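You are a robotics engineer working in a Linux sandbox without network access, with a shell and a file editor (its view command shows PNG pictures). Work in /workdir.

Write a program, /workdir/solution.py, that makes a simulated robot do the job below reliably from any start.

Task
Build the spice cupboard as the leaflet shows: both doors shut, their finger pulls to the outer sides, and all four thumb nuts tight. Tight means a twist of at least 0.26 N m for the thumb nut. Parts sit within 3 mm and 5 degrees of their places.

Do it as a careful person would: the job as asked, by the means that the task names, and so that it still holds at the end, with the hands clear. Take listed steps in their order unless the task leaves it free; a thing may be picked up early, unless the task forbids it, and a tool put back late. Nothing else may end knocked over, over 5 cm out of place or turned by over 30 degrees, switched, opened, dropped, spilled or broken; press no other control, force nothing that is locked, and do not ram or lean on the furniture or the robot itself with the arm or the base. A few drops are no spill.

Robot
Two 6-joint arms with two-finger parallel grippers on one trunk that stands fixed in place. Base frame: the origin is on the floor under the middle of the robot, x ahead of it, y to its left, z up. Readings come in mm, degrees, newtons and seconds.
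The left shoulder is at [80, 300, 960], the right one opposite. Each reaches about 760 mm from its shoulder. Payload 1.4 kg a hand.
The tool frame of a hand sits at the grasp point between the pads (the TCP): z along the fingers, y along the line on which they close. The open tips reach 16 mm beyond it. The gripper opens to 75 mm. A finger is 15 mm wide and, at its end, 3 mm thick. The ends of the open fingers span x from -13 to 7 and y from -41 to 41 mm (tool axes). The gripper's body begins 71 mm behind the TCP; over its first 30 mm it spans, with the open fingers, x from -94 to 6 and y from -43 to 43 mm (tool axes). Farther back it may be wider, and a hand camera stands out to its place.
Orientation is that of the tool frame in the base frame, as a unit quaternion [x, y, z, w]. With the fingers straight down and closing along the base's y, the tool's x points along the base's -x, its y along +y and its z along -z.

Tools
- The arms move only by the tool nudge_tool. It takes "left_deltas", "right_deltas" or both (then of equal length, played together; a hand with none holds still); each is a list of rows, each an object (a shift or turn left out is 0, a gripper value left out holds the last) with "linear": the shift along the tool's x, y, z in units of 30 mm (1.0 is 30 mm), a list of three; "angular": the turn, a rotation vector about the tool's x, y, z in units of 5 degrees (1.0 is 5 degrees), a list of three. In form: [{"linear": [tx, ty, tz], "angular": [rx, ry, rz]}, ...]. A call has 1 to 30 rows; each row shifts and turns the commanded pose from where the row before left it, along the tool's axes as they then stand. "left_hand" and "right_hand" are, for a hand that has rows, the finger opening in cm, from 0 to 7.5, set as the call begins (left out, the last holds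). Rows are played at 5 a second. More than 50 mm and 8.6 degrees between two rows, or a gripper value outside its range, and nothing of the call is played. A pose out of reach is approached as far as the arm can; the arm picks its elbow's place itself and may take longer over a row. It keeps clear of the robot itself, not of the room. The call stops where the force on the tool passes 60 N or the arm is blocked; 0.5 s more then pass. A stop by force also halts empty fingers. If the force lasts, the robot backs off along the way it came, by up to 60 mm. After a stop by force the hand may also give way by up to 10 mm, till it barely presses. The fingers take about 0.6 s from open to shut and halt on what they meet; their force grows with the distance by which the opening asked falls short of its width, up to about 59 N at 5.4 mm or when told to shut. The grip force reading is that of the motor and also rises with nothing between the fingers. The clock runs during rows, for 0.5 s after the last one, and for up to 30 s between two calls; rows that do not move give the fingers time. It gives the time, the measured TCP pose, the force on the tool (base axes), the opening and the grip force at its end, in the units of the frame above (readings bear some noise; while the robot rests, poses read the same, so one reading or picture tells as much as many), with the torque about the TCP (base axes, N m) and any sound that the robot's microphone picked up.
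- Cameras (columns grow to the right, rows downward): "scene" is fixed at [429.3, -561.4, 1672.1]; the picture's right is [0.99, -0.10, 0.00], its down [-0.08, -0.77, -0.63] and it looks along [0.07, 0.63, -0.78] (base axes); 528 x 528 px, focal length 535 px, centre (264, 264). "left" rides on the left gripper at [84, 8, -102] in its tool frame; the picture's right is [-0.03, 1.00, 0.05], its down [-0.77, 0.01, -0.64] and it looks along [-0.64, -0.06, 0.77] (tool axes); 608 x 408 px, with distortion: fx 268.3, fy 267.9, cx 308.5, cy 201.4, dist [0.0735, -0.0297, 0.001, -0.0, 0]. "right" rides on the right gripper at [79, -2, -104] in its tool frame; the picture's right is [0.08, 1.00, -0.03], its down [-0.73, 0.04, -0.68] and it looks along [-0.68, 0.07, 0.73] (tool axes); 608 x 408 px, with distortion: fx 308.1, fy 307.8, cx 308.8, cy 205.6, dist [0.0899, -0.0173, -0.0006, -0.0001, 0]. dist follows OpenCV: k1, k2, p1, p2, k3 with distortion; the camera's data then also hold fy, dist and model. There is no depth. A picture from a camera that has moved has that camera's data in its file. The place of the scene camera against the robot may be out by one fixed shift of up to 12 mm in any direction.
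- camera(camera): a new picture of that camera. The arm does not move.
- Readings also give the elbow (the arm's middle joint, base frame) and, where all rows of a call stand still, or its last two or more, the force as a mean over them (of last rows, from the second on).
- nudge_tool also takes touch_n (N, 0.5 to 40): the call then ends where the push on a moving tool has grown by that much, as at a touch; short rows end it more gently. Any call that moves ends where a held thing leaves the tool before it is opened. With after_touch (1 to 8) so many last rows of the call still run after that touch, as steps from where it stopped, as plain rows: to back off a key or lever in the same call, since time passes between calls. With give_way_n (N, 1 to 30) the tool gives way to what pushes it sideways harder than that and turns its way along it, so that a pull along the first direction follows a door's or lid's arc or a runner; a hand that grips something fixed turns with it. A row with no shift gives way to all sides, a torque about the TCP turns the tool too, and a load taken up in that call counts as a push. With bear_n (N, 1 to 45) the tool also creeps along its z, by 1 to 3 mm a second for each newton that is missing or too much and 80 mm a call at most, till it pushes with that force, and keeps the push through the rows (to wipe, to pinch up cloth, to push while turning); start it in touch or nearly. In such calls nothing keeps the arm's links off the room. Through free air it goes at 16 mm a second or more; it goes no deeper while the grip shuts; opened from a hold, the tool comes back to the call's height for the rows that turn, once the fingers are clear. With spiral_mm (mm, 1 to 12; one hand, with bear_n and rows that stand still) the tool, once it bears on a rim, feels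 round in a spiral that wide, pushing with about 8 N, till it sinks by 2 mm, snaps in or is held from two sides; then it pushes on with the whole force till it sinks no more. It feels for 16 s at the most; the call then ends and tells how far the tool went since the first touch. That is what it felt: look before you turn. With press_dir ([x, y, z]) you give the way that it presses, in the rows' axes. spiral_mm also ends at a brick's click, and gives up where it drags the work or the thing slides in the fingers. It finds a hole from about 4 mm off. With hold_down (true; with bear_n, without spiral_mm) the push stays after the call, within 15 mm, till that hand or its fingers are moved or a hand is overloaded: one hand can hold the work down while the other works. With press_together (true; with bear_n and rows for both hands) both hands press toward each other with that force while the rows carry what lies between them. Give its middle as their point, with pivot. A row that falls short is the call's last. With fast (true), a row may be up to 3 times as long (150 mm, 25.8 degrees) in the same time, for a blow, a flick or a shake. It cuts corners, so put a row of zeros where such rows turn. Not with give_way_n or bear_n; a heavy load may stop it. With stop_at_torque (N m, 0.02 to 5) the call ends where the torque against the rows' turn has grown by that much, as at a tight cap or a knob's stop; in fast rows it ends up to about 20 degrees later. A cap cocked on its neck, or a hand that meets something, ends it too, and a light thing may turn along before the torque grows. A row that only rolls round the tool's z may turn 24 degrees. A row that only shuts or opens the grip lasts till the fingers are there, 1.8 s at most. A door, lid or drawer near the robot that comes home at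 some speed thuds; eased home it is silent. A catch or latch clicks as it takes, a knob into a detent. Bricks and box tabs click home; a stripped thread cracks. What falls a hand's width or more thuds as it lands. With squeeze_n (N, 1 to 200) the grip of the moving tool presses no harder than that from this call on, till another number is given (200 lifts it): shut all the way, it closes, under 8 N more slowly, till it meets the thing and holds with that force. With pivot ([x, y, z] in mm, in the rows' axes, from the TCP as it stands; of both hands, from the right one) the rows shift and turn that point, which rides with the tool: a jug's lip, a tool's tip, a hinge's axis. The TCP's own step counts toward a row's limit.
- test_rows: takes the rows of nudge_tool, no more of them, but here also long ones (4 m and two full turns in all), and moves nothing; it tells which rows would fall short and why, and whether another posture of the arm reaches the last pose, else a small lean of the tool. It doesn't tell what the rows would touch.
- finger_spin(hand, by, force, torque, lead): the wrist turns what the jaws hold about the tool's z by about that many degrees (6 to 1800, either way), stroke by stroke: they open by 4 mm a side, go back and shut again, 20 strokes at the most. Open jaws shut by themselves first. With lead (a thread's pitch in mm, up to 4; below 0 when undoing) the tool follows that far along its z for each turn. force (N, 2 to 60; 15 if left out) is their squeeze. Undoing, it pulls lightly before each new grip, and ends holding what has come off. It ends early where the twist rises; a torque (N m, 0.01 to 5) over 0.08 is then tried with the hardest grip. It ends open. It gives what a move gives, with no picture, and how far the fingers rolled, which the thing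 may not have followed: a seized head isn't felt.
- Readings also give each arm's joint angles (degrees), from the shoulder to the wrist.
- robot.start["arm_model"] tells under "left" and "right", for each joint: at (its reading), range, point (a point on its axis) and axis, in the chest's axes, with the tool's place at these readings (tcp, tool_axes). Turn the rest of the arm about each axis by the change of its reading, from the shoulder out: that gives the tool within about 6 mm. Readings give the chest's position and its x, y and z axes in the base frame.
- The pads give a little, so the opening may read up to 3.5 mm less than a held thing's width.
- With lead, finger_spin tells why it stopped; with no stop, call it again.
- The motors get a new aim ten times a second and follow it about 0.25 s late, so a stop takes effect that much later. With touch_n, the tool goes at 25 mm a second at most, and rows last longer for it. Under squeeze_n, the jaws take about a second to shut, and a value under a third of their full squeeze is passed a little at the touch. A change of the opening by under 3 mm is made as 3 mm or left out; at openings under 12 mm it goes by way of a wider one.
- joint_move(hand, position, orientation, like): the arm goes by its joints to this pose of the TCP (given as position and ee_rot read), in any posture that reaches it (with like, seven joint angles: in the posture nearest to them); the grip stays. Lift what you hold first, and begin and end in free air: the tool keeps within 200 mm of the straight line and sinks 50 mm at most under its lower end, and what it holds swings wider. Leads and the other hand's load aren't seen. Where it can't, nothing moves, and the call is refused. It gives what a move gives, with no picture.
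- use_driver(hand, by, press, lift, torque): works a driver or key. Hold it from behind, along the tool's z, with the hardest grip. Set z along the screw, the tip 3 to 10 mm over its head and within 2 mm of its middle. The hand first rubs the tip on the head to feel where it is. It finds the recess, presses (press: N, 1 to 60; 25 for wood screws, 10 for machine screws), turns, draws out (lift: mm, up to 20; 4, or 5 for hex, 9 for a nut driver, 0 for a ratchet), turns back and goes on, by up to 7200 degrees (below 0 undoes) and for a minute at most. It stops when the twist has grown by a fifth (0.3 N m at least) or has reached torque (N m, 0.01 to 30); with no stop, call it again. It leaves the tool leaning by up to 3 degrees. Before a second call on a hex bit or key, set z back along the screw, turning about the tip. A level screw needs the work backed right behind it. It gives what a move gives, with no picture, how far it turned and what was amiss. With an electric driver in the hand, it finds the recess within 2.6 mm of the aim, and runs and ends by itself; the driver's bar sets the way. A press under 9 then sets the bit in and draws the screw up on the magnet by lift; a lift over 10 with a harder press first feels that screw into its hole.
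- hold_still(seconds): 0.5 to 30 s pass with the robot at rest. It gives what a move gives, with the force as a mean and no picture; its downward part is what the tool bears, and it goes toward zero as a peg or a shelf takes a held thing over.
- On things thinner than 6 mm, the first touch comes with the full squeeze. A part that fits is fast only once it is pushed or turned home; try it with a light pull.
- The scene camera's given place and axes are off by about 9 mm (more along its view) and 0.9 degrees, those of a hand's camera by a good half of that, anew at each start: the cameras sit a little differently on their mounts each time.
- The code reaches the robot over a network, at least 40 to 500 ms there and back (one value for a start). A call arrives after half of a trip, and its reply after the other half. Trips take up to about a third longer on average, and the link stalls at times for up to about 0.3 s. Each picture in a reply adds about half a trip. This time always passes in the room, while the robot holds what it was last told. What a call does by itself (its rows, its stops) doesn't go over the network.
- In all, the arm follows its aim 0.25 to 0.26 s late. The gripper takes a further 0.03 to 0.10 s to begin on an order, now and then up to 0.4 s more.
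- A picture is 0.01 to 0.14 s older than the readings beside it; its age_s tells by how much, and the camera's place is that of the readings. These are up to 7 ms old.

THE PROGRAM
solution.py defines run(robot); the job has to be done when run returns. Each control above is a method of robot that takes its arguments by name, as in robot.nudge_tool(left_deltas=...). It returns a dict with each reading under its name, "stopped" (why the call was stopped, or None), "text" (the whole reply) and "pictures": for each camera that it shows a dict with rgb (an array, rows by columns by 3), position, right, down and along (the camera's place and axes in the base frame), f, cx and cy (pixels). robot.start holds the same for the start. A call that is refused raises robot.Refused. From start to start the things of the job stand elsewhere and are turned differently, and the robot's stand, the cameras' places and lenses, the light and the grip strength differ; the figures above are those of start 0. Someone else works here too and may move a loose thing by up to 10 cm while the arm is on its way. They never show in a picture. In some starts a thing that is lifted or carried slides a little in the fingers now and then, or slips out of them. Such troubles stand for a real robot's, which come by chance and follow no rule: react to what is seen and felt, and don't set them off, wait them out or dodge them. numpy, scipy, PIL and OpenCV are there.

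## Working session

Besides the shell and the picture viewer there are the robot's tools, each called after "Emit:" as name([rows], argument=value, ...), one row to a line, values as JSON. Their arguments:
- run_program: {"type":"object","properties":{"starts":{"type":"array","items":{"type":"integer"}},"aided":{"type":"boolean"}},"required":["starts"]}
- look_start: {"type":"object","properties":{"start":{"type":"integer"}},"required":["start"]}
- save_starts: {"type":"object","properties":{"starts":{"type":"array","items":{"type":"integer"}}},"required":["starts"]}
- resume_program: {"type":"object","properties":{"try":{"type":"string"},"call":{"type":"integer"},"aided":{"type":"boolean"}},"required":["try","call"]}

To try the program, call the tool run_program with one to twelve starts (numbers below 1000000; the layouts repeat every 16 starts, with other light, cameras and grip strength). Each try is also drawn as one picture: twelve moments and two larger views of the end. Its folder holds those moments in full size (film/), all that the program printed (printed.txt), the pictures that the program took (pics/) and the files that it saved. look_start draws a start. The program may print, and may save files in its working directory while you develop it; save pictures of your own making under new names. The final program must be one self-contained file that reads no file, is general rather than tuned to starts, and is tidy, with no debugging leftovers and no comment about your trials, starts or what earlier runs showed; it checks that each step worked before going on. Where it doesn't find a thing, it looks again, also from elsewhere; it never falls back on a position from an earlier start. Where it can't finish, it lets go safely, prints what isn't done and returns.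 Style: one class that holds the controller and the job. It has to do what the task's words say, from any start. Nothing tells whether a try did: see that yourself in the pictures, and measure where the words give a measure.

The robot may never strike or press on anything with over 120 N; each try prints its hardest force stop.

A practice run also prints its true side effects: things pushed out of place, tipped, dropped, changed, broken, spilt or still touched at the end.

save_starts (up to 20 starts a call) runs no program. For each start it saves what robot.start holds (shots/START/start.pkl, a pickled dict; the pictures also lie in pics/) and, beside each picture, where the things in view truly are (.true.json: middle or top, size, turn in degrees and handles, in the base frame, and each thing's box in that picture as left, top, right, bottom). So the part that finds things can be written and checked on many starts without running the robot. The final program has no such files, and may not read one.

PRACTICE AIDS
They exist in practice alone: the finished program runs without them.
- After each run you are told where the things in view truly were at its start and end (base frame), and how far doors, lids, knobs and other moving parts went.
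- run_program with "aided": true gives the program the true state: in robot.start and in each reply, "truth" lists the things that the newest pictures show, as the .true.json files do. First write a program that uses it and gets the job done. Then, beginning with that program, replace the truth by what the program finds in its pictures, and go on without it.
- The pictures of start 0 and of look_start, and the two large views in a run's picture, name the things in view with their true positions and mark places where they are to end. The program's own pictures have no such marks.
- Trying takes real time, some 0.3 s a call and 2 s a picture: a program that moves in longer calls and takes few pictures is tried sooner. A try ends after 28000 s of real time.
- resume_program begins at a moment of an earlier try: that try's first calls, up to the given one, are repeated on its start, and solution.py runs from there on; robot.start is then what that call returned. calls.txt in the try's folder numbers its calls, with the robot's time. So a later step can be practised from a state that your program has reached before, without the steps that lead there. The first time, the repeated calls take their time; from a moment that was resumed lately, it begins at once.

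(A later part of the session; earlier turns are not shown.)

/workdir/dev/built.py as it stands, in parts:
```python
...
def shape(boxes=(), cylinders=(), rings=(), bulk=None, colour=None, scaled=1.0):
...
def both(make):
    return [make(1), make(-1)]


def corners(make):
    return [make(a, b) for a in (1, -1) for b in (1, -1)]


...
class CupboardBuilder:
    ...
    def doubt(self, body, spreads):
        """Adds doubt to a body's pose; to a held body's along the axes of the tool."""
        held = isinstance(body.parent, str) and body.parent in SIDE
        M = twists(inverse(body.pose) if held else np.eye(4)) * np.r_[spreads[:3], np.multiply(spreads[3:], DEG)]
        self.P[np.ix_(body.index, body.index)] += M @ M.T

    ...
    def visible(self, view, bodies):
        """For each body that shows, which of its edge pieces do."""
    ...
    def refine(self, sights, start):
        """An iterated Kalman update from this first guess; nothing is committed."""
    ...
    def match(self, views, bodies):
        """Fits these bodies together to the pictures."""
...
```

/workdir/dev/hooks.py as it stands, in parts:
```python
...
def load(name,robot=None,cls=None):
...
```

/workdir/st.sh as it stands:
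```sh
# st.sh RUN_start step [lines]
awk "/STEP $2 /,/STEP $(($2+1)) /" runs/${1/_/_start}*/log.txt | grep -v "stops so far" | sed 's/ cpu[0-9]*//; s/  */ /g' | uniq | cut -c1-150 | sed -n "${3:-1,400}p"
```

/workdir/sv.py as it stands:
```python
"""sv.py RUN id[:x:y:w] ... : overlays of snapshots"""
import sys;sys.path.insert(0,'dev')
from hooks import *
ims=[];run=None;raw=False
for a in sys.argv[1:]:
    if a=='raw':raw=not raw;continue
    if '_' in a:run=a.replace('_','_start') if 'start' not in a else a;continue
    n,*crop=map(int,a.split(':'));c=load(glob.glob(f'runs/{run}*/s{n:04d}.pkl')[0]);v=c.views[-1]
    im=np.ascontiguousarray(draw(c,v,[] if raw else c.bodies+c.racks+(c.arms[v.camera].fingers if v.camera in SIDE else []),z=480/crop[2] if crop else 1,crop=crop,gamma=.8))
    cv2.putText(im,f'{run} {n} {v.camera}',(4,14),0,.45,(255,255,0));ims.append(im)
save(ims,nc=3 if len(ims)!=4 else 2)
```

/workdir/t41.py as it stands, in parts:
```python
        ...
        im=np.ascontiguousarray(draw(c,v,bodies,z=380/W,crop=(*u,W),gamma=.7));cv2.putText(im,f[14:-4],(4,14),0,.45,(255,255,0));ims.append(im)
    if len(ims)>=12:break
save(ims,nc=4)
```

View /workdir/v/a.png

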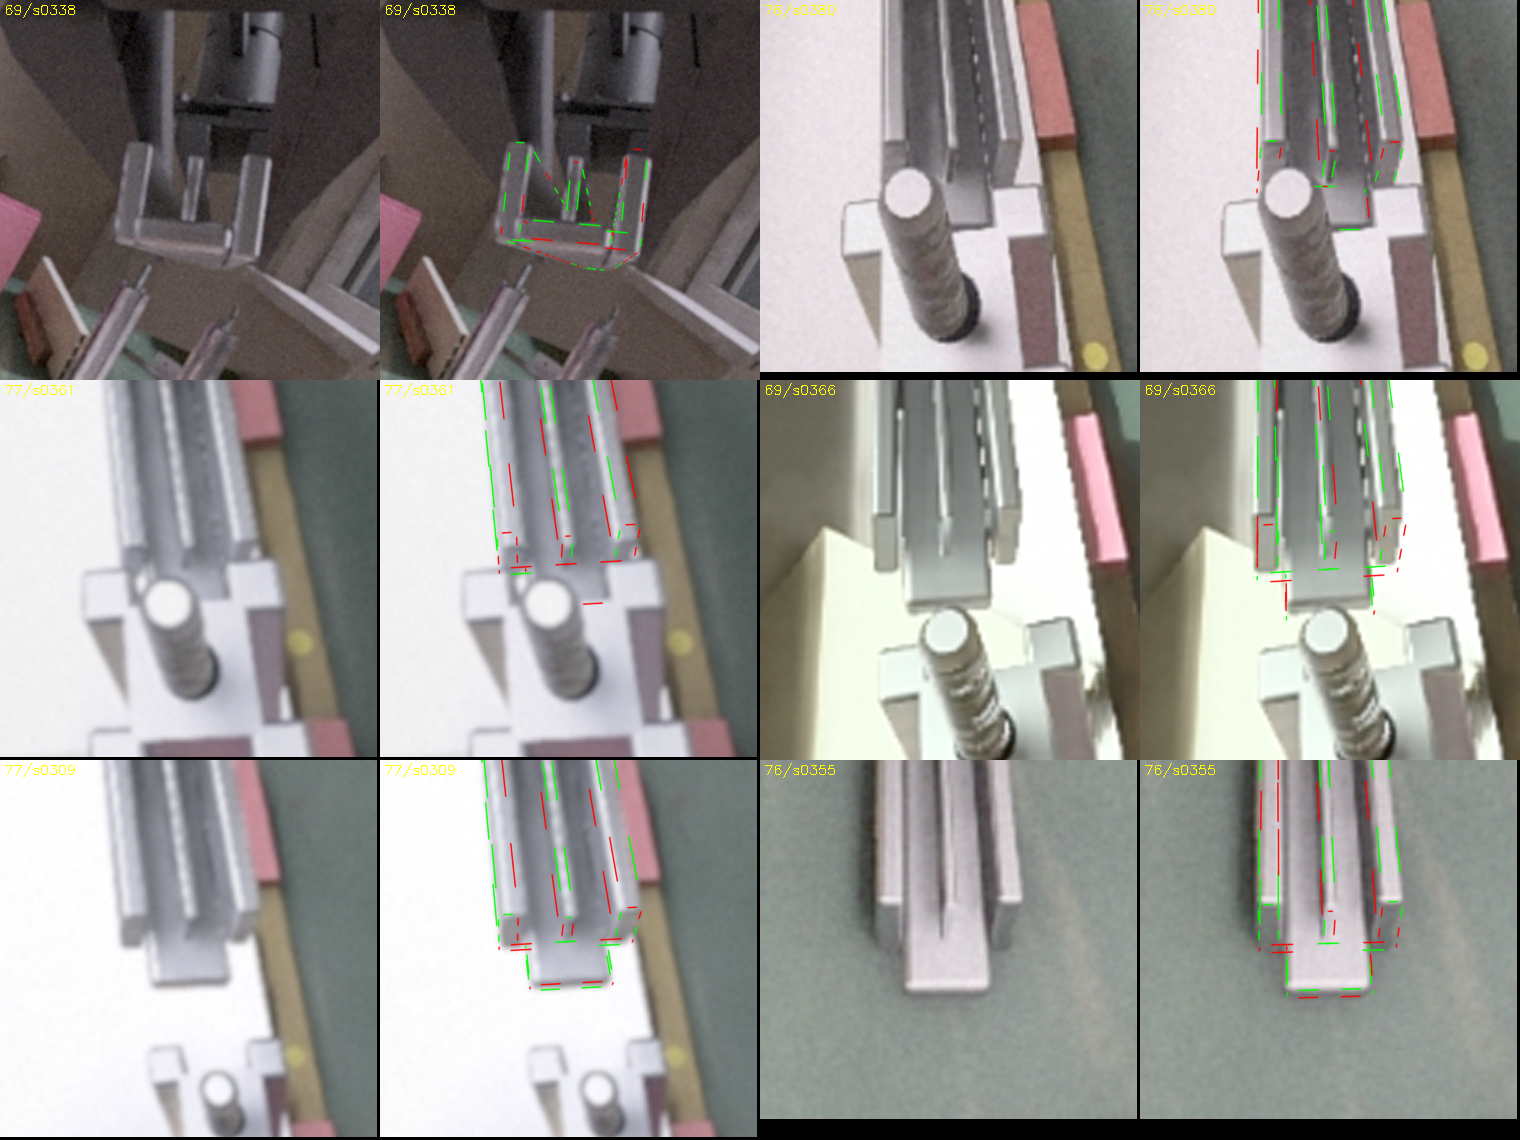

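```bash
cd /workdir && sed -i 's/if len(ims)>=12:break/if len(ims)>=int(os.environ.get("N",4)):break/; s/save(ims,nc=4)/save(ims,os.environ.get("O","v\/a.png"),nc=4)/' t41.py && O=v/b1.png python t41.py door 2 38 65 26 "abs(d[0])>.75" && O=v/b2.png python t41.py short_plank 0 42.5 31 38 "d[1]>.8 and not placed" && O=v/b3.png python t41.py nut 0 0 6 22 "placed and d[2]<.5" && O=v/b4.png python t41.py nut 0 0 6 22 "d[2]>.6 and not placed" && python -c "
import cv2,numpy as np
a=[cv2.imread(f'v/b{i}.png') for i in (1,2,3,4)];w=max(i.shape[1] for i in a)
cv2.imwrite('v/a.png',np.vstack([np.pad(i,((0,0),(0,w-i.shape[1]),(0,0))) for i in a]))"; grep "TRUTH door\|TRUTH track\|TRUTH rail\|TRUTH top" runs/018_start7[67]*/log.txt | cut -d']' -f2- | tr '\n' ' '
```

```text
 TRUTH track (array([ 1.06, -0.63,  1.11]), 102.0, 0)  TRUTH door (array([-0.15, -1.75,  1.97]), 102.0, 0)  TRUTH door (array([0.43, 0.84, 1.76]), -79.0, 0)  TRUTH top (array([ 0.85, -1.26, -1.62]), -78.0, 0)  TRUTH rail (array([ 0.7 , -0.2 ,  1.74]), -78.0, 0)  TRUTH track (array([ 0.82,  0.93, -0.1 ]), -79.0, 0)  TRUTH door (array([ 1.28, -1.01,  1.74]), 101.0, 0)  TRUTH door (array([0.46, 1.51, 1.94]), -79.0, 0)  TRUTH top (array([ 1.14,  0.34, -1.82]), -79.0, 0)  TRUTH rail (array([2.27, 0.1 , 1.5 ]), -79.0, 0) 
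```

View /workdir/v/a.png

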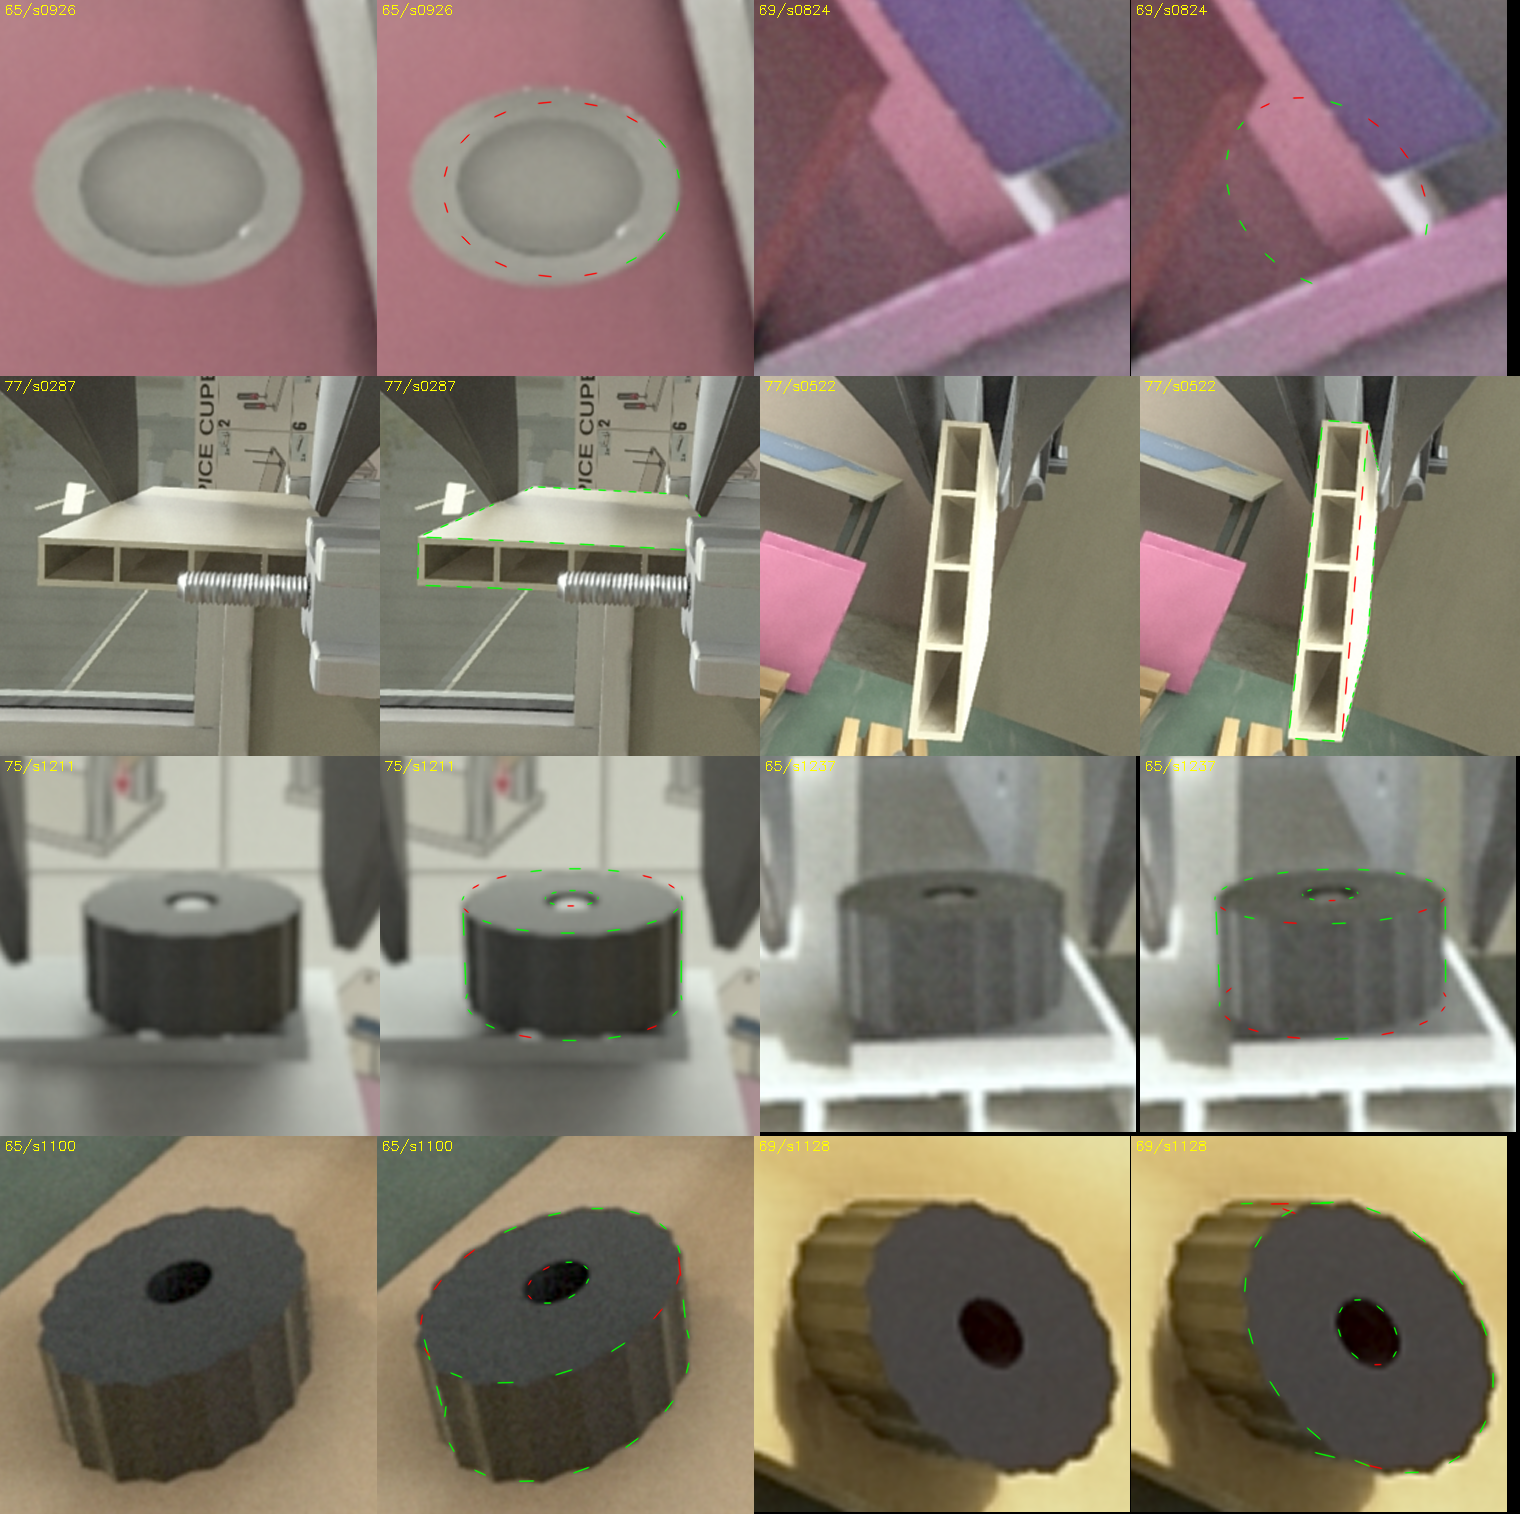

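```bash
cd /workdir && O=v/b1.png python t41.py top -55 125 0 45 "d[0]<-.5 and abs(d[2])<.25 and not placed" && O=v/b2.png python t41.py top -30 138 5 55 "d[1]>.75" && O=v/b3.png python t41.py shelf -30 110 10 40 "d[1]>.4 and not placed" && O=v/b4.png python t41.py rail 5 105 8 42 "d[0]<-.4" && cat > stack.py <<'E'
import cv2,numpy as np,sys
a=[cv2.imread(f'v/b{i}.png') for i in sys.argv[1]];w=max(i.shape[1] for i in a)
cv2.imwrite('v/a.png',np.vstack([np.pad(i,((0,0),(0,w-i.shape[1]),(0,0))) for i in a]))
E
python stack.py 1234
```

```text
(no output)
```

View /workdir/v/a.png

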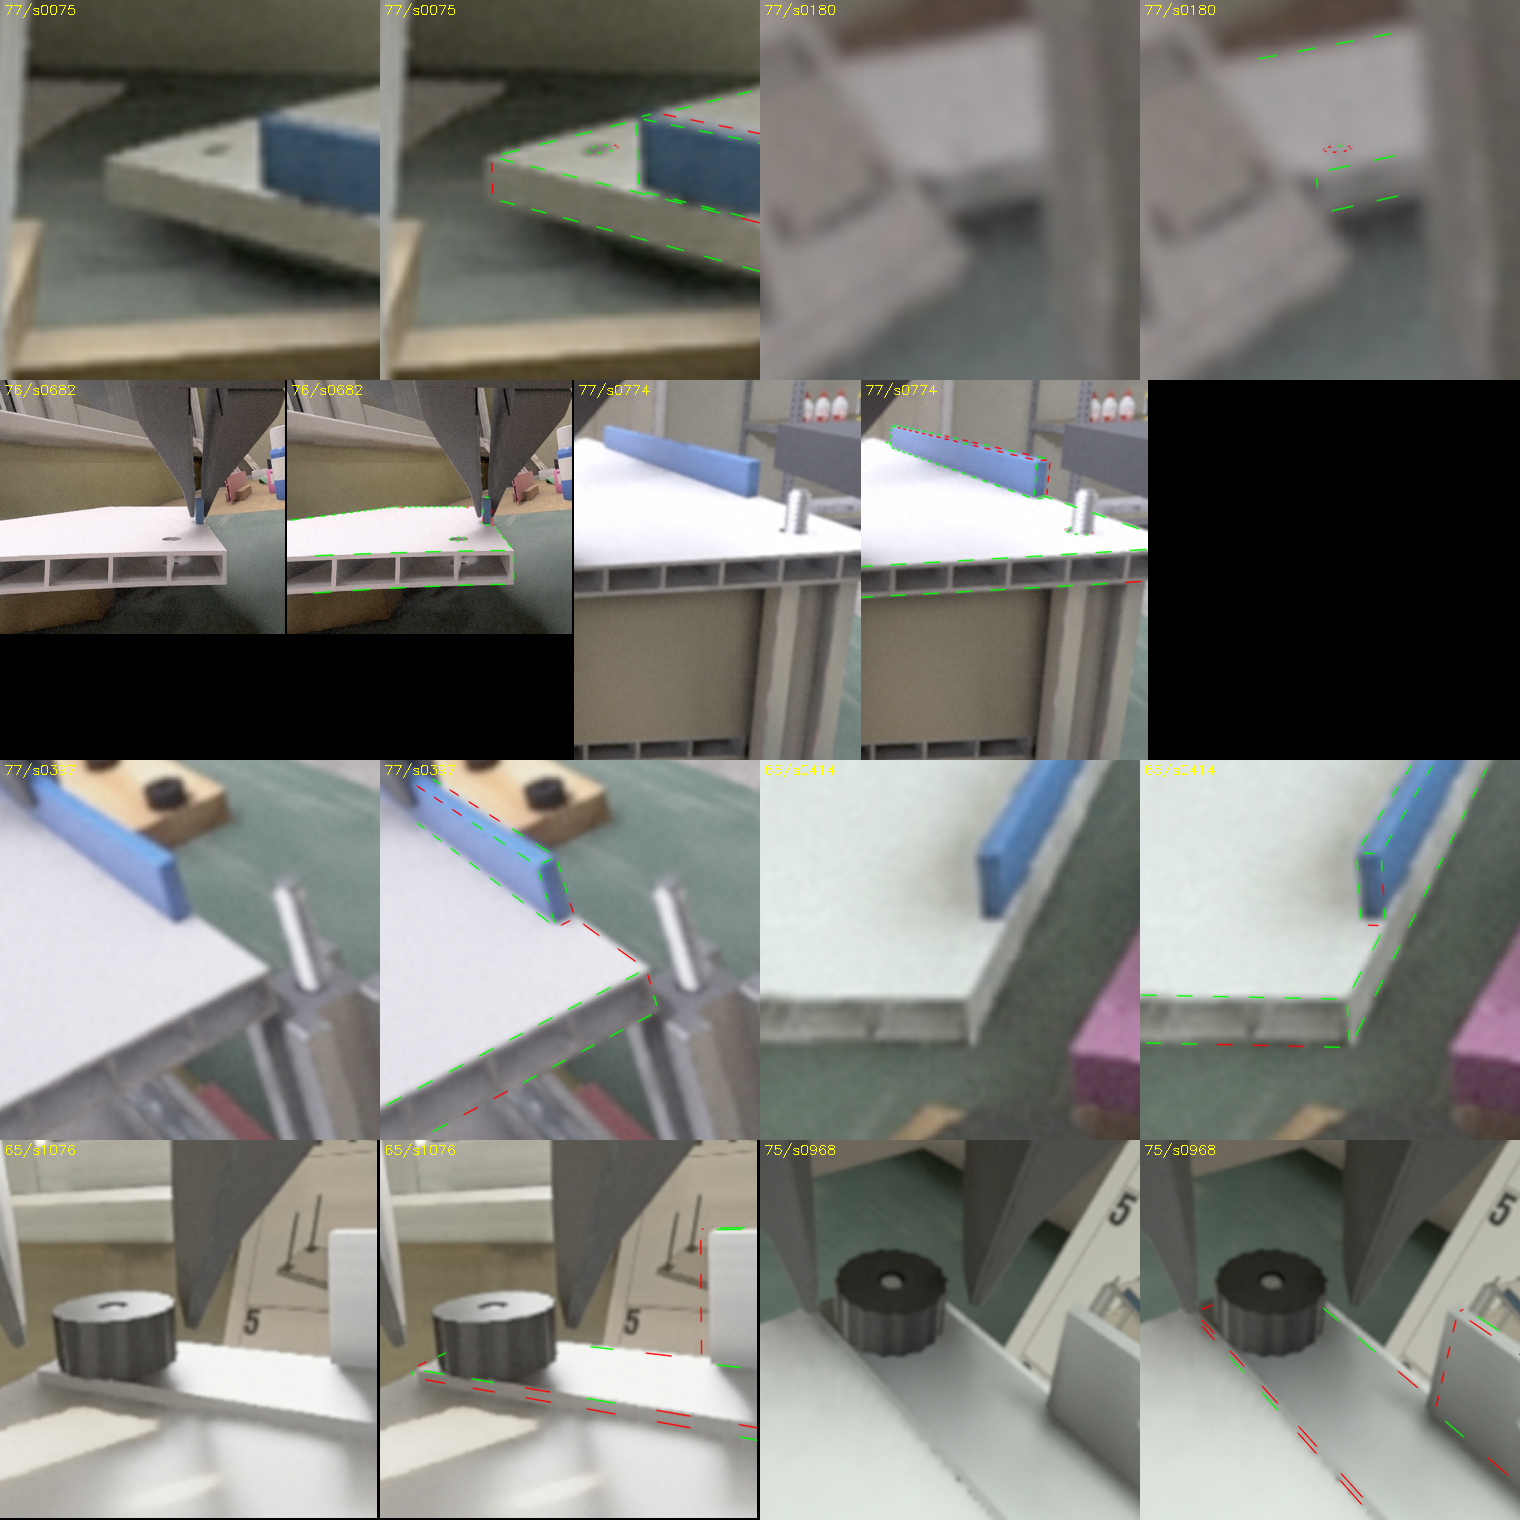

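```bash
cd /workdir && cat > t42.py <<'E'
"""fits model dimensions"""
import sys;sys.path.insert(0,'dev')
from t40 import *
import re
M={'rail':(dict(t=2.6,f=2.2,w=13.5,L=134,fl=80,h=28,r=3.5,x=-.5),lambda t,f,w,L,fl,h,r,x:shape([box(w,L,(0,t)),box((w-f,w),fl,(t,h))],rings=both(lambda b:((x,ROD_Y*b,t),r)))),
'track':(dict(t=3,tw=5.1,i=5.8,o=8.3,L=107.5,E=112.5,m=.6,mh=11,h=12),lambda t,tw,i,o,L,E,m,mh,h:shape([box(tw,E,(0,t)),box(m,L,(t,mh))]+both(lambda a:box((i*a,o*a),L,(0,h))))),
'door':(dict(y=38,z=65,R=12.6,r=8.7,w=58.75,h=130.35,t=2,p=2),lambda y,z,R,r,w,h,t,p:shape([box(t,w,(0,h))],rings=corners(lambda a,b:((max(p,t)*a,y,z),R if b>0 else r,0)))),
'top':(dict(r=3.5,a=-67,b=-62,h=26,l=80,w=68,L=138,t=10),lambda r,a,b,h,l,w,L,t:shape([box(w,L,(0,t)),box((a,b),l,(t,h))],rings=corners(lambda a,b:((ROD_X*a,ROD_Y*b,t),r)))),
'shelf':(dict(w=37.5,L=125,B=55,l=107.5,a=-37.5,b=-32.5,h=26,rl=100),lambda w,L,B,l,a,b,h,rl:shape([box(w,L,(0,10)),box((w,B),l,(0,10)),box((a,b),rl,(10,h))])),
'post':(dict(c=7,s=5.7,o=12,r=3.5,h=137.6),lambda c,s,o,r,h:shape([box(c,c,(0,h))]+corners(lambda a,b:box((s*a,o*a),(s*b,o*b),(0,h))),rings=[((0,0,h),r),((0,0,0),r)])),
}
for kind in sys.argv[1:]:
    par,make=M[kind];fs=[]
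    for d in sorted(glob.glob('runs/018*')):
        for l in open(d+'/log.txt'):
            m=re.match(r'\[(\d+) .* look \w+ %s .* (\d\.\d+)/(\d+)$'%kind,l.strip())
            if m and float(m[2])>.55:fs.append(f'{d}/s{int(m[1]):04d}.pkl')
    S=[]
    for f in fs[::max(1,len(fs)//40)]:
        c=load(f);v=c.views[-1];bs=[b for b in c.bodies if b.kind==kind];b=max(bs,key=lambda b:c.match([v],[b]).extent+1e4*any(a.load is b for a in c.arms.values()))
        c.doubt(b,(.7,.7,.7,.5,.5,.5));v.distance=v.colours=None;c.holds=None;S.append((c,v,b))
    def score(p):
        sh=make(**p);t=[]
        for c,v,b in S:
            b.shape=sh;s=c.visible(v,[b])
            if s:e=c.refine([(v,s)],0*c.x).outlines[0];t.append(e.share@np.maximum(0,1-(e.offset/1.)**2)/e.share.sum())
        return np.mean(t)
    best=score(par);print(kind,len(S),best)
    for step in (.5,.25):
        for k in par:
            for d in (step,-step):
                while (s:=score({**par,k:par[k]+d}))>best+3e-4:best=s;par[k]=round(par[k]+d,2)
        print(round(best,3),par,flush=True)
E
(timeout 550 python t42.py rail door shelf > v/o1 2>&1 & timeout 550 python t42.py track top post > v/o2 2>&1; wait); cat v/o1 v/o2; python - <<'E'
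import json,glob
for n in (0,):
    t=json.load(open(glob.glob(f'/workdir/shots/{n}/pics/*scene*.true.json')[0]))
    t=t if isinstance(t,list) else t.get('things',t)
    seen=set()
    for x in t:
        if x['name'] not in seen:seen.add(x['name']);print({k:v for k,v in x.items() if k in('name','size')},end=' ')
E
```

```text
rail 66 0.631844452745978
0.791 {'t': 3.1, 'f': 3.2, 'w': 13.5, 'L': 134.5, 'fl': 80.5, 'h': 28, 'r': 3.5, 'x': -1.5}
0.798 {'t': 3.1, 'f': 2.95, 'w': 13.5, 'L': 134.75, 'fl': 80.75, 'h': 28, 'r': 3.5, 'x': -1.5}
door 42 0.7497102292356297
0.802 {'y': 36.0, 'z': 65, 'R': 12.6, 'r': 8.7, 'w': 58.75, 'h': 130.35, 't': 2, 'p': 2}
0.804 {'y': 36.0, 'z': 65, 'R': 12.35, 'r': 8.7, 'w': 58.75, 'h': 130.35, 't': 2, 'p': 2}
shelf 69 0.8208782799356832
0.826 {'w': 37.5, 'L': 125.5, 'B': 55, 'l': 108.0, 'a': -37.5, 'b': -32.5, 'h': 25.5, 'rl': 99.5}
0.828 {'w': 37.5, 'L': 125.5, 'B': 55.25, 'l': 108.0, 'a': -37.5, 'b': -32.5, 'h': 25.5, 'rl': 99.75}
track 57 0.5999618105558516
0.657 {'t': 3, 'tw': 7.1, 'i': 5.8, 'o': 8.3, 'L': 107.5, 'E': 112.5, 'm': 0.6, 'mh': 11, 'h': 11.5}
0.659 {'t': 3, 'tw': 7.1, 'i': 5.8, 'o': 8.3, 'L': 107.75, 'E': 112.5, 'm': 0.6, 'mh': 11, 'h': 11.75}
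top 65 0.7376453767442054
0.779 {'r': 3.5, 'a': -66.5, 'b': -62, 'h': 26, 'l': 80, 'w': 68.5, 'L': 138.5, 't': 10}
0.799 {'r': 3.5, 'a': -66.5, 'b': -61.75, 'h': 25.75, 'l': 80, 'w': 68.75, 'L': 138.5, 't': 10}
post 41 0.7506241011528451
0.751 {'c': 7, 's': 5.7, 'o': 12, 'r': 3.5, 'h': 137.6}
0.758 {'c': 7, 's': 5.95, 'o': 11.75, 'r': 3.5, 'h': 137.35}
{'name': 'double track', 'size': [218.0, 16.0, 12.0]} {'name': 'short plank', 'size': [83.0, 10.0, 60.0]} {'name': 'notched shelf', 'size': [243.0, 90.0, 25.0]} {'name': 'long plank', 'size': [218.0, 10.0, 60.0]} {'name': 'cabinet top', 'size': [268.0, 132.0, 32.0]} {'name': 'sliding door', 'size': [114.0, 4.0, 126.0]} {'name': 'corner post', 'size': [23.0, 23.0, 134.0]} {'name': 'hanging rail', 'size': [260.0, 26.0, 27.0]} 
```

```bash
cd /workdir && bash st.sh 018_78 8 1,48; python sv.py 018_78 398 402 405 410 420 423
```

```text
[396 944s] STEP 8 shelf
[396 944s] PLAN shelf left 0.9302375901415392 136 0.0
[399 954s] look left shelf 1.00/211 0.68/4582 0.98/1138
[402 964s] settle [-1.2 3.6 36.7] [-0. -2. 0.1] [-0.9 -1.3 0.3] -> 0.28
[403 964s] look left shelf 1.00/211 0.64/3869 0.12/1299X
[404 968s] settle [ 0.2 1.1 32. ] -> 0.82
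[405 968s] look left shelf 0.95/211 0.68/2850 0.05/1330X
[405 968s] settle -> 0.39
[406 970s] gripped 0.0 4.896482831899739 [ 0.17 0. 0.12 -0. -0. -0. ]
[408 974s] TROUBLE the shelf did not come between the fingers
[410 975s] look left shelf 1.00/205 0.75/4512 0.48/946
[412 976s] look left shelf 0.96/205 0.82/3716 0.67/1379
[412 976s] PLAN shelf left 1.528969347841039 122 -6.0
[414 980s] look left shelf 1.00/211 0.73/4298 0.79/852
[417 990s] settle [-5.9 2.7 40.4] [ 1.7 -0.8 -0.8] [-1.9 -0. -1.4] -> 1.19
[418 990s] look left shelf 1.00/211 0.63/3472 0.51/1079
[419 994s] settle [ 5. 13. 40.9] -> 0.34
[420 994s] look left shelf 0.97/211 0.55/1710 0.86/1014
[423 1004s] settle [-0.5 -4. 7.8] [-2.2 -2.2 5.9] [-2.2 -2. 5.5] -> 4.13
[424 1006s] gripped 12.6 4.896482831899739 [ 1.38 0. 2.85 -0. 0.01 0. ]
[426 1009s] TROUBLE the shelf did not come between the fingers
[428 1011s] look left shelf 0.99/208 0.63/2741 0.16/1383X
[430 1014s] look left 0.99/208 0.69/3993
[432 1015s] look left 1.00/208 0.66/3544
[434 1019s] look left 0.99/208 0.72/4109
[434 1019s] locate shelf 0.33/0.29 [280. 164. -1.]
[434 1019s] locate shelf 0.23/0.30 [320. 163. 0.]
[436 1022s] look left 0.99/208 0.69/5470
[438 1025s] look left 1.00/207 0.77/4268
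[440 1028s] look left 0.99/207 0.81/5113
[440 1028s] locate shelf 0.43/0.41 [453. 217. 1.]
[440 1028s] locate shelf 0.30/0.29 [380. 224. -0.]
 ! 441 stopped in row 15 (left hand): the held thing left the tool; the commanded pose is now the measured one ['stopped in row 15 (left hand): the he
 ! 442 stopped in row 3 (left hand): the held thing left the tool; the commanded pose is now the measured one ['stopped in row 3 (left hand): the held
[443 1035s] look left 1.00/204 0.45/2354
[445 1037s] look left 0.91/204 0.44/2554X
[447 1039s] look left 0.96/204 0.24/2489X
[447 1039s] locate shelf 0.47/0.48 [628. 623. -2.]
[447 1039s] locate shelf 0.30/0.22 [662. 704. -0.]
[450 1046s] look right 1.00/211 0.76/3924
[452 1048s] look right 0.97/211 0.89/1135
[454 1050s] look right 0.97/211 0.71/1497
[454 1050s] locate shelf 0.48/0.41 [ 538. -301. 1.]
[454 1050s] locate shelf 0.34/0.35 [ 547. -270. -0.]
[457 1055s] look left 0.94/204 0.36/5423X
[459 1057s] look left 1.00/204 0.38/3187X
[461 1059s] look left 0.96/204 0.11/3142X
[461 1059s] locate shelf 0.43/0.34 [163. 725. 0.]Traceback (most recent call last):
  File "/workdir/sv.py", line 8, in <module>
    n,*crop=map(int,a.split(':'));c=load(glob.glob(f'runs/{run}*/s{n:04d}.pkl')[0]);v=c.views[-1]
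                                         ~~~~~~~~~~~~~~~~~~~~~~~~~~~~~~~~~~~~~~^^^
IndexError: list index out of range
```

```bash
cd /workdir && python sv.py 018_78 399 403 414 420 428 443
```

```text
(no output)
```

View /workdir/v/a.png

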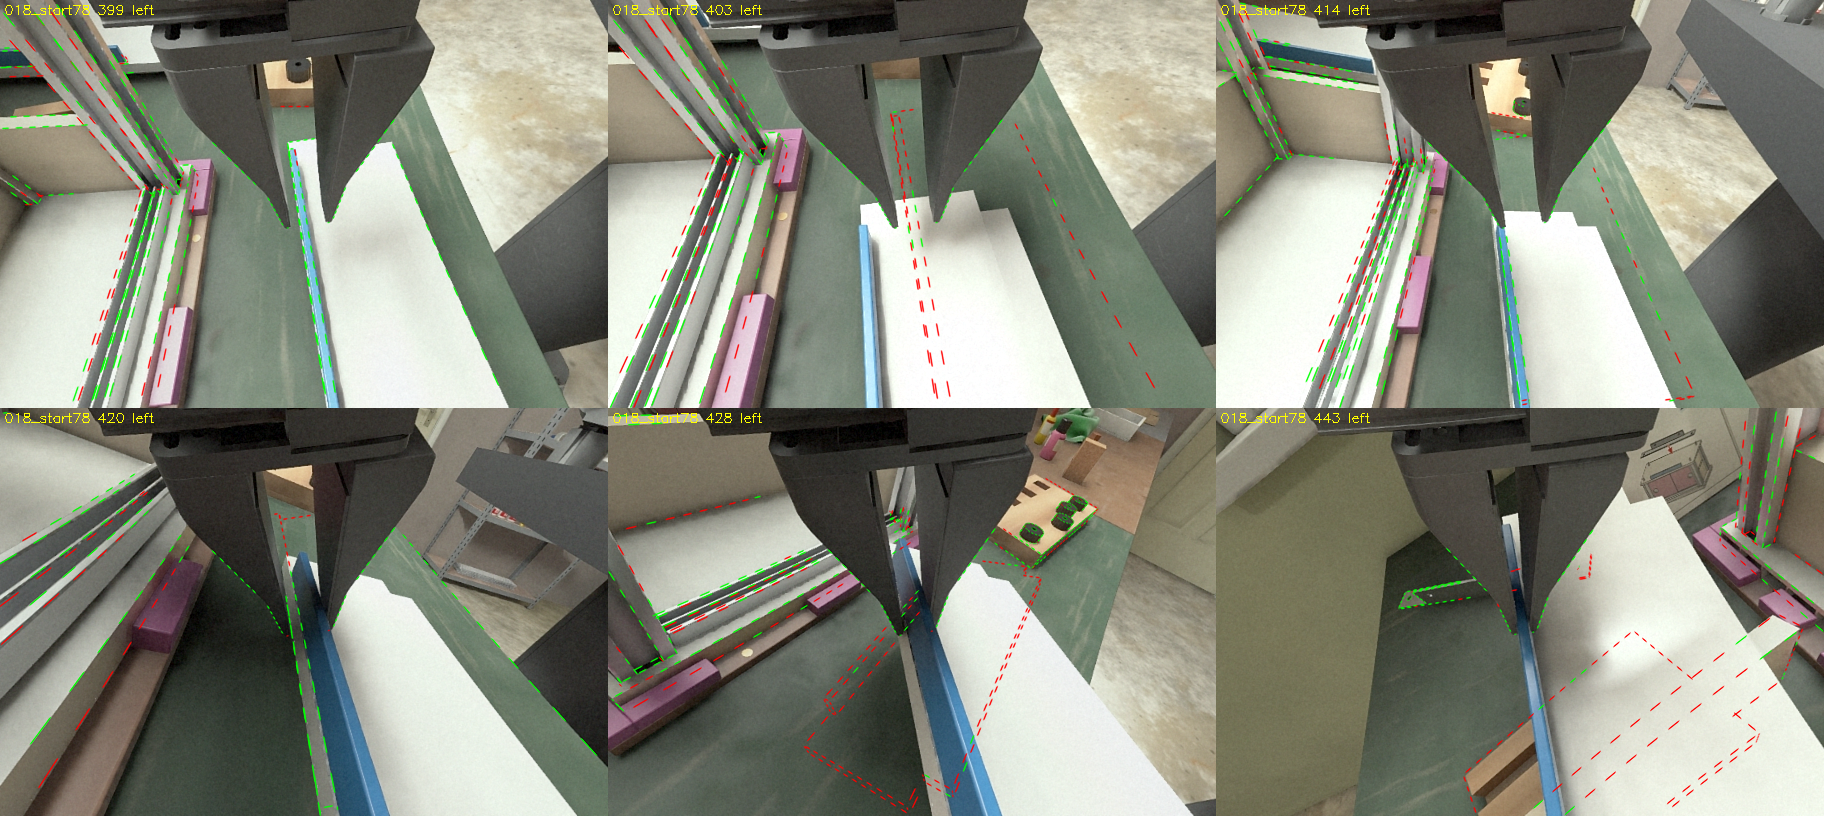

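```bash
cd /workdir && for f in runs/*/log.txt runs/*/printed.txt; do g=$(grep -c "gripped" $f); s=$(grep -m1 -n "left the tool\|slipped\|thud" $f | cut -c1-70); [ $g -gt 0 ] && echo -n "${f:5:11}:$g [$s] "; done; echo; ls runs/018_start76; head -c 600 runs/018_start76/calls.txt; for r in 77 78; do bash st.sh 018_$r 7 | grep "REPORT\|WAY\|DEPTH\|watch"; done
```

```text
012_start61:5 [] 012_start62:5 [] 016_start54:1 [] 016_start56:1 [] 016_start60:1 [] 016_start62:1 [] 018_start65:29 [567:  ! 614 None ['heard: thud']] 018_start69:26 [1109:  ! 1231 stopped in row 13 (left hand): the held thing left the t] 018_start75:23 [442:  ! 402 None ['heard: thud', 'stops so far: 1, the hardest at 60 N] 018_start76:24 [810:  ! 856 stopped in row 18 (left hand): the held thing left the too] 018_start77:23 [838:  ! 867 stopped in row 21 (left hand): the held thing left the too] 018_start78:10 [425:  ! 441 stopped in row 15 (left hand): the held thing left the too] 
c0039.pkl
c0055.pkl
c0076.pkl
c0097.pkl
c0118.pkl
c0138.pkl
c0166.pkl
c0186.pkl
c0212.pkl
c0228.pkl
c0252.pkl
c0283.pkl
c0299.pkl
c0332.pkl
c0350.pkl
c0371.pkl
c0390.pkl
c0408.pkl
c0423.pkl
c0442.pkl
c0461.pkl
c0493.pkl
c0511.pkl
c0555.pkl
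c0569.pkl
c0615.pkl
c0637.pkl
c0654.pkl
c0669.pkl
c0688.pkl
c0712.pkl
c0731.pkl
c0756.pkl
c0775.pkl
c0795.pkl
c1056.pkl
calls.txt
film
film.png
log.txt
pics
printed.txt
s0001.pkl
s0003.pkl
s0006.pkl
s0008.pkl
s0010.pkl
s0012.pkl
s0014.pkl
s0016.pkl
s0018.pkl
s0020.pkl
s0022.pkl
s0025.pkl
s0027.pkl
s0029.pkl
s0031.pkl
s0033.pkl
s0035.pkl
s0037.pkl
s0039.pkl
s0041.pkl
s0044.pkl
s0046.pkl
s0049.pkl
s0051.pkl
s0055.pkl
s0057.pkl
s0059.pkl
s0060.pkl
s0066.pkl
s0067.pkl
s0075.pkl
s0076.pkl
s0079.pkl
s0083.pkl
s0085.pkl
s0091.pkl
s0093.pkl
s0097.pkl
s0099.pkl
s0101.pkl
s0102.pkl
s0108.pkl
s0109.pkl
s0117.pkl
s0118.pkl
s0121.pkl
s0124.pkl
s0127.pkl
s0133.pkl
s0135.pkl
s0138.pkl
s0140.pkl
s0142.pkl
s0143.pkl
s0151.pkl
s0152.pkl
s0155.pkl
s0156.pkl
s0158.pkl
s0159.pkl
s0165.pkl
s0166.pkl
s0168.pkl
s0172.pkl
s0176.pkl
s0180.pkl
s0182.pkl
s0186.pkl
s0188.pkl
s0191.pkl
s0192.pkl
s0198.pkl
s0199.pkl
s0211.pkl
s0212.pkl
s0214.pkl
s0217.pkl
s0219.pkl
s0222.pkl
s0225.pkl
s0228.pkl
s0230.pkl
s0232.pkl
s0233.pkl
s0238.pkl
s0239.pkl
s0249.pkl
s0250.pkl
s0252.pkl
s0254.pkl
s0257.pkl
s0259.pkl
s0262.pkl
s0264.pkl
s0266.pkl
s0269.pkl
s0271.pkl
s0277.pkl
s0279.pkl
s0283.pkl
s0285.pkl
s0288.pkl
s0289.pkl
s0292.pkl
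s0293.pkl
s0298.pkl
s0299.pkl
s0301.pkl
s0305.pkl
s0307.pkl
s0310.pkl
s0312.pkl
s0314.pkl
s0317.pkl
s0319.pkl
s0324.pkl
s0327.pkl
s0332.pkl
s0334.pkl
s0336.pkl
s0337.pkl
s0343.pkl
s0344.pkl
s0349.pkl
s0350.pkl
s0352.pkl
s0355.pkl
s0358.pkl
s0363.pkl
s0367.pkl
s0371.pkl
s0373.pkl
s0375.pkl
s0376.pkl
s0380.pkl
s0381.pkl
s0387.pkl
s0388.pkl
s0390.pkl
s0393.pkl
s0396.pkl
s0398.pkl
s0402.pkl
s0404.pkl
s0408.pkl
s0410.pkl
s0412.pkl
s0413.pkl
s0416.pkl
s0417.pkl
s0422.pkl
s0423.pkl
s0425.pkl
s0428.pkl
s0431.pkl
s0436.pkl
s0438.pkl
s0442.pkl
s0444.pkl
s0447.pkl
s0448.pkl
s0454.pkl
s0455.pkl
s0460.pkl
s0461.pkl
s0463.pkl
s0466.pkl
s0468.pkl
s0471.pkl
s0474.pkl
s0476.pkl
s0479.pkl
s0483.pkl
s0487.pkl
s0489.pkl
s0493.pkl
s0495.pkl
s0497.pkl
s0498.pkl
s0504.pkl
s0505.pkl
s0510.pkl
s0511.pkl
s0513.pkl
s0516.pkl
s0518.pkl
s0521.pkl
s0523.pkl
s0525.pkl
s0528.pkl
s0530.pkl
s0535.pkl
s0538.pkl
s0540.pkl
s0543.pkl
s0545.pkl
s0549.pkl
s0551.pkl
s0555.pkl
s0557.pkl
s0559.pkl
s0560.pkl
s0562.pkl
s0563.pkl
s0568.pkl
s0569.pkl
s0571.pkl
s0574.pkl
s0576.pkl
s0579.pkl
s0582.pkl
s0584.pkl
s0587.pkl
s0589.pkl
s0594.pkl
s0596.pkl
s0598.pkl
s0602.pkl
s0604.pkl
s0608.pkl
s0610.pkl
s0615.pkl
s0617.pkl
s0619.pkl
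s0620.pkl
s0623.pkl
s0624.pkl
s0636.pkl
s0637.pkl
s0639.pkl
s0641.pkl
s0643.pkl
s0646.pkl
s0649.pkl
s0654.pkl
s0656.pkl
s0657.pkl
s0658.pkl
s0661.pkl
s0662.pkl
s0668.pkl
s0669.pkl
s0672.pkl
s0676.pkl
s0678.pkl
s0682.pkl
s0684.pkl
s0688.pkl
s0690.pkl
s0693.pkl
s0694.pkl
s0699.pkl
s0700.pkl
s0711.pkl
s0712.pkl
s0714.pkl
s0718.pkl
s0720.pkl
s0724.pkl
s0726.pkl
s0731.pkl
s0733.pkl
s0736.pkl
s0737.pkl
s0743.pkl
s0744.pkl
s0755.pkl
s0756.pkl
s0759.pkl
s0762.pkl
s0764.pkl
s0769.pkl
s0771.pkl
s0775.pkl
s0777.pkl
s0779.pkl
s0780.pkl
s0782.pkl
s0783.pkl
s0794.pkl
s0795.pkl
s0798.pkl
s0877.pkl
s0914.pkl
s0952.pkl
s0989.pkl
s1026.pkl
solution.py
1 0.2 s camera
2 2.2 s nudge_tool
3 2.6 s camera
4 4.6 s nudge_tool
5 7.1 s nudge_tool
6 7.4 s camera
7 10.5 s nudge_tool
8 10.8 s camera
9 13.3 s nudge_tool
10 13.7 s camera
11 19.6 s nudge_tool
12 19.9 s camera
13 21.6 s nudge_tool
14 21.9 s camera
15 24.4 s nudge_tool
16 24.8 s camera
17 26.9 s nudge_tool
18 27.2 s camera
19 29.1 s nudge_tool
20 29.4 s camera
21 31.2 s nudge_tool
22 31.6 s camera
23 35.6 s nudge_tool
24 39.5 s nudge_tool
25 39.8 s camera
26 44.1 s nudge_tool
27 44.5 s camera
28 46.5 s nudge_tool
29 46.8 s camera
30 49.5 s nudge_tool
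31 49.9 s camera
32 52.5 s nudge_tool
33 [306 678s] WAY left 1.4400699659689642 -6.0 0.0 4.760752981030334
[313 698s] watch [0.41 0.49 0.36] [0.22 0.19 0.15] moved [ 0.16 -0.44 -1.72] [ 0.21 -0.42 0.72]
[315 704s] watch [0.22 0.19 0.15] [0.15 0.12 0.14] moved [-0.13 -0.06 -0.13] [ 0.18 -0.06 -0.34]
[319 711s] REPORT hover track [ 0.27 -0.4 133.61 -0.12 -6.09 -0. ] F [0.0, -0.6, 1.0] open 15.1
[320 716s] DEPTH 1.8995518279130295
[322 728s] DEPTH 5.338097998162908
[324 728s] REPORT ENTRY 0 3.1 track [ -0.7 -1.35 124.7 -0.92 -6.18 -0.17] F [-0.9, 1.0, 0.1] open 15.1
[331 744s] REPORT hover track [ -0.2 -0.12 133.15 -0.09 -6.07 -0.13] F [-0.4, 0.0, -1.6] open 15.1
[332 748s] DEPTH 6.219372428988919
[334 748s] REPORT ENTRY 1 2.2 track [ -0.73 -2.04 123.75 -1.87 -6.11 -0.17] F [-1.2, 1.3, -1.3] open 15.1
[337 755s] watch [0.32 0.36 0.35] [0.18 0.2 0.12] moved [-0.73 0.67 0.2 ] [-0.92 0.66 -2.42]
[345 775s] REPORT hover track [ 0.89 0.55 133.07 0.08 -6.07 0.08] F [0.1, 0.5, -0.5] open 14.8
[346 780s] DEPTH 2.9410388920456683
[348 793s] DEPTH 2.896245218228529
[352 806s] REPORT ENTRY 2 -0.3 track [ -6.09 -7.57 128.16 -0.89 -4.79 -1.5 ] F [-1.2, 1.2, -0.7] open 14.8
[359 821s] REPORT hover track [ 0.16 -0.32 132.53 -0.01 -6.02 0.3 ] F [0.9, -0.1, 0.1] open 14.8
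[360 826s] DEPTH 7.364260775144686
[362 826s] REPORT ENTRY 3 7.9 track [ -0.72 -2.02 120.83 -0.4 -6.01 0.32] F [0.2, 0.4, -0.8] open 14.8
[370 873s] REPORT down track [ 0.53 -1.98 2.02 0.01 -6.9 -0.22] F [0.4, 0.2, 3.0] open 14.8
[377 883s] watch [0.35 0.42 1.15] [0.22 0.17 0.22] moved [ 0.12 -0.66 -1.61] [-0.02 -0.66 -1.04]
[377 883s] REPORT SEAT True track [ 0.59 -0.66 -0.32 0.06 -0.14 -0.15] F [-5.2, 4.2, -1.4] open 5.9
[322 732s] WAY left 0.6199823489684949 0.0 12.330623326084734 4.399992318575988
[331 762s] watch [0.45 0.46 1.4 ] [0.29 0.24 0.1 ] moved [1.38 0.23 4.55] [1.17 0.24 5.94]
[333 768s] watch [0.29 0.24 0.1 ] [0.19 0.17 0.08] moved [-0.02 -0.05 0.03] [ 0.18 -0.06 -0.09]
[340 784s] REPORT hover track [ -0.97 0.02 133.12 0.16 0.15 0.16] F [0.1, -0.2, -0.9] open 15.3
[341 788s] DEPTH 2.9562766283149813
[343 801s] DEPTH 3.0993199462184293
[347 814s] REPORT ENTRY 0 1.8 track [ 1.67 -0.84 119.14 -5.42 -5.22 0. ] F [0.4, 1.4, 1.8] open 15.3
[354 829s] REPORT hover track [ 0.49 -0.55 135.44 -0.16 -0.13 0. ] F [0.6, 1.0, 1.0] open 15.3
[355 833s] DEPTH 0.9457855405483997
[357 846s] DEPTH 0.9720865855601915
[361 859s] REPORT ENTRY 1 1.9 track [ 1.75 -3.62 123.78 -2.92 -5.94 0.33] F [0.1, 1.9, 1.0] open 15.3
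[364 865s] watch [1.46 1.85 2. ] [0.34 0.47 0.12] moved [ 7.75 -1.22 20.51] [ 6.36 -0.37 -0.56]
[371 882s] REPORT hover track [ -1.27 -1.73 133.94 -0.02 0.44 0.53] F [0.1, -0.3, -0.4] open 15.3
[372 886s] DEPTH 0.3860828575805044
[374 899s] DEPTH 0.31808208517452385
[378 912s] REPORT ENTRY 2 2.0 track [ 0.16 -4.2 128.17 -0.61 -1. -0.25] F [-0.6, 0.6, 0.4] open 15.3
[384 923s] REPORT hover track [ -0.42 0.49 134.41 0.03 -0.14 0.68] F [-1.0, 0.2, 0.2] open 15.3
[385 927s] DEPTH 5.88729769205122
[387 927s] REPORT ENTRY 3 6.8 track [ -0.18 -1.06 124.04 -0.23 -0.72 0.31] F [0.4, 0.4, 0.5] open 15.3
[389 935s] REPORT down track [ 0.76 -1.04 13.73 -0.09 -0.25 -0.12] F [1.1, 1.2, 0.1] open 15.3
[396 944s] watch [0.19 0.24 1.27] [0.17 0.11 0.09] moved [-0.06 0.85 8.26] [0.04 0.85 7.88]
[396 944s] REPORT SEAT True track [-0.26 -0.19 -0.74 -0.34 0.41 0.22] F [-0.5, 1.3, 1.1] open 6.5
```

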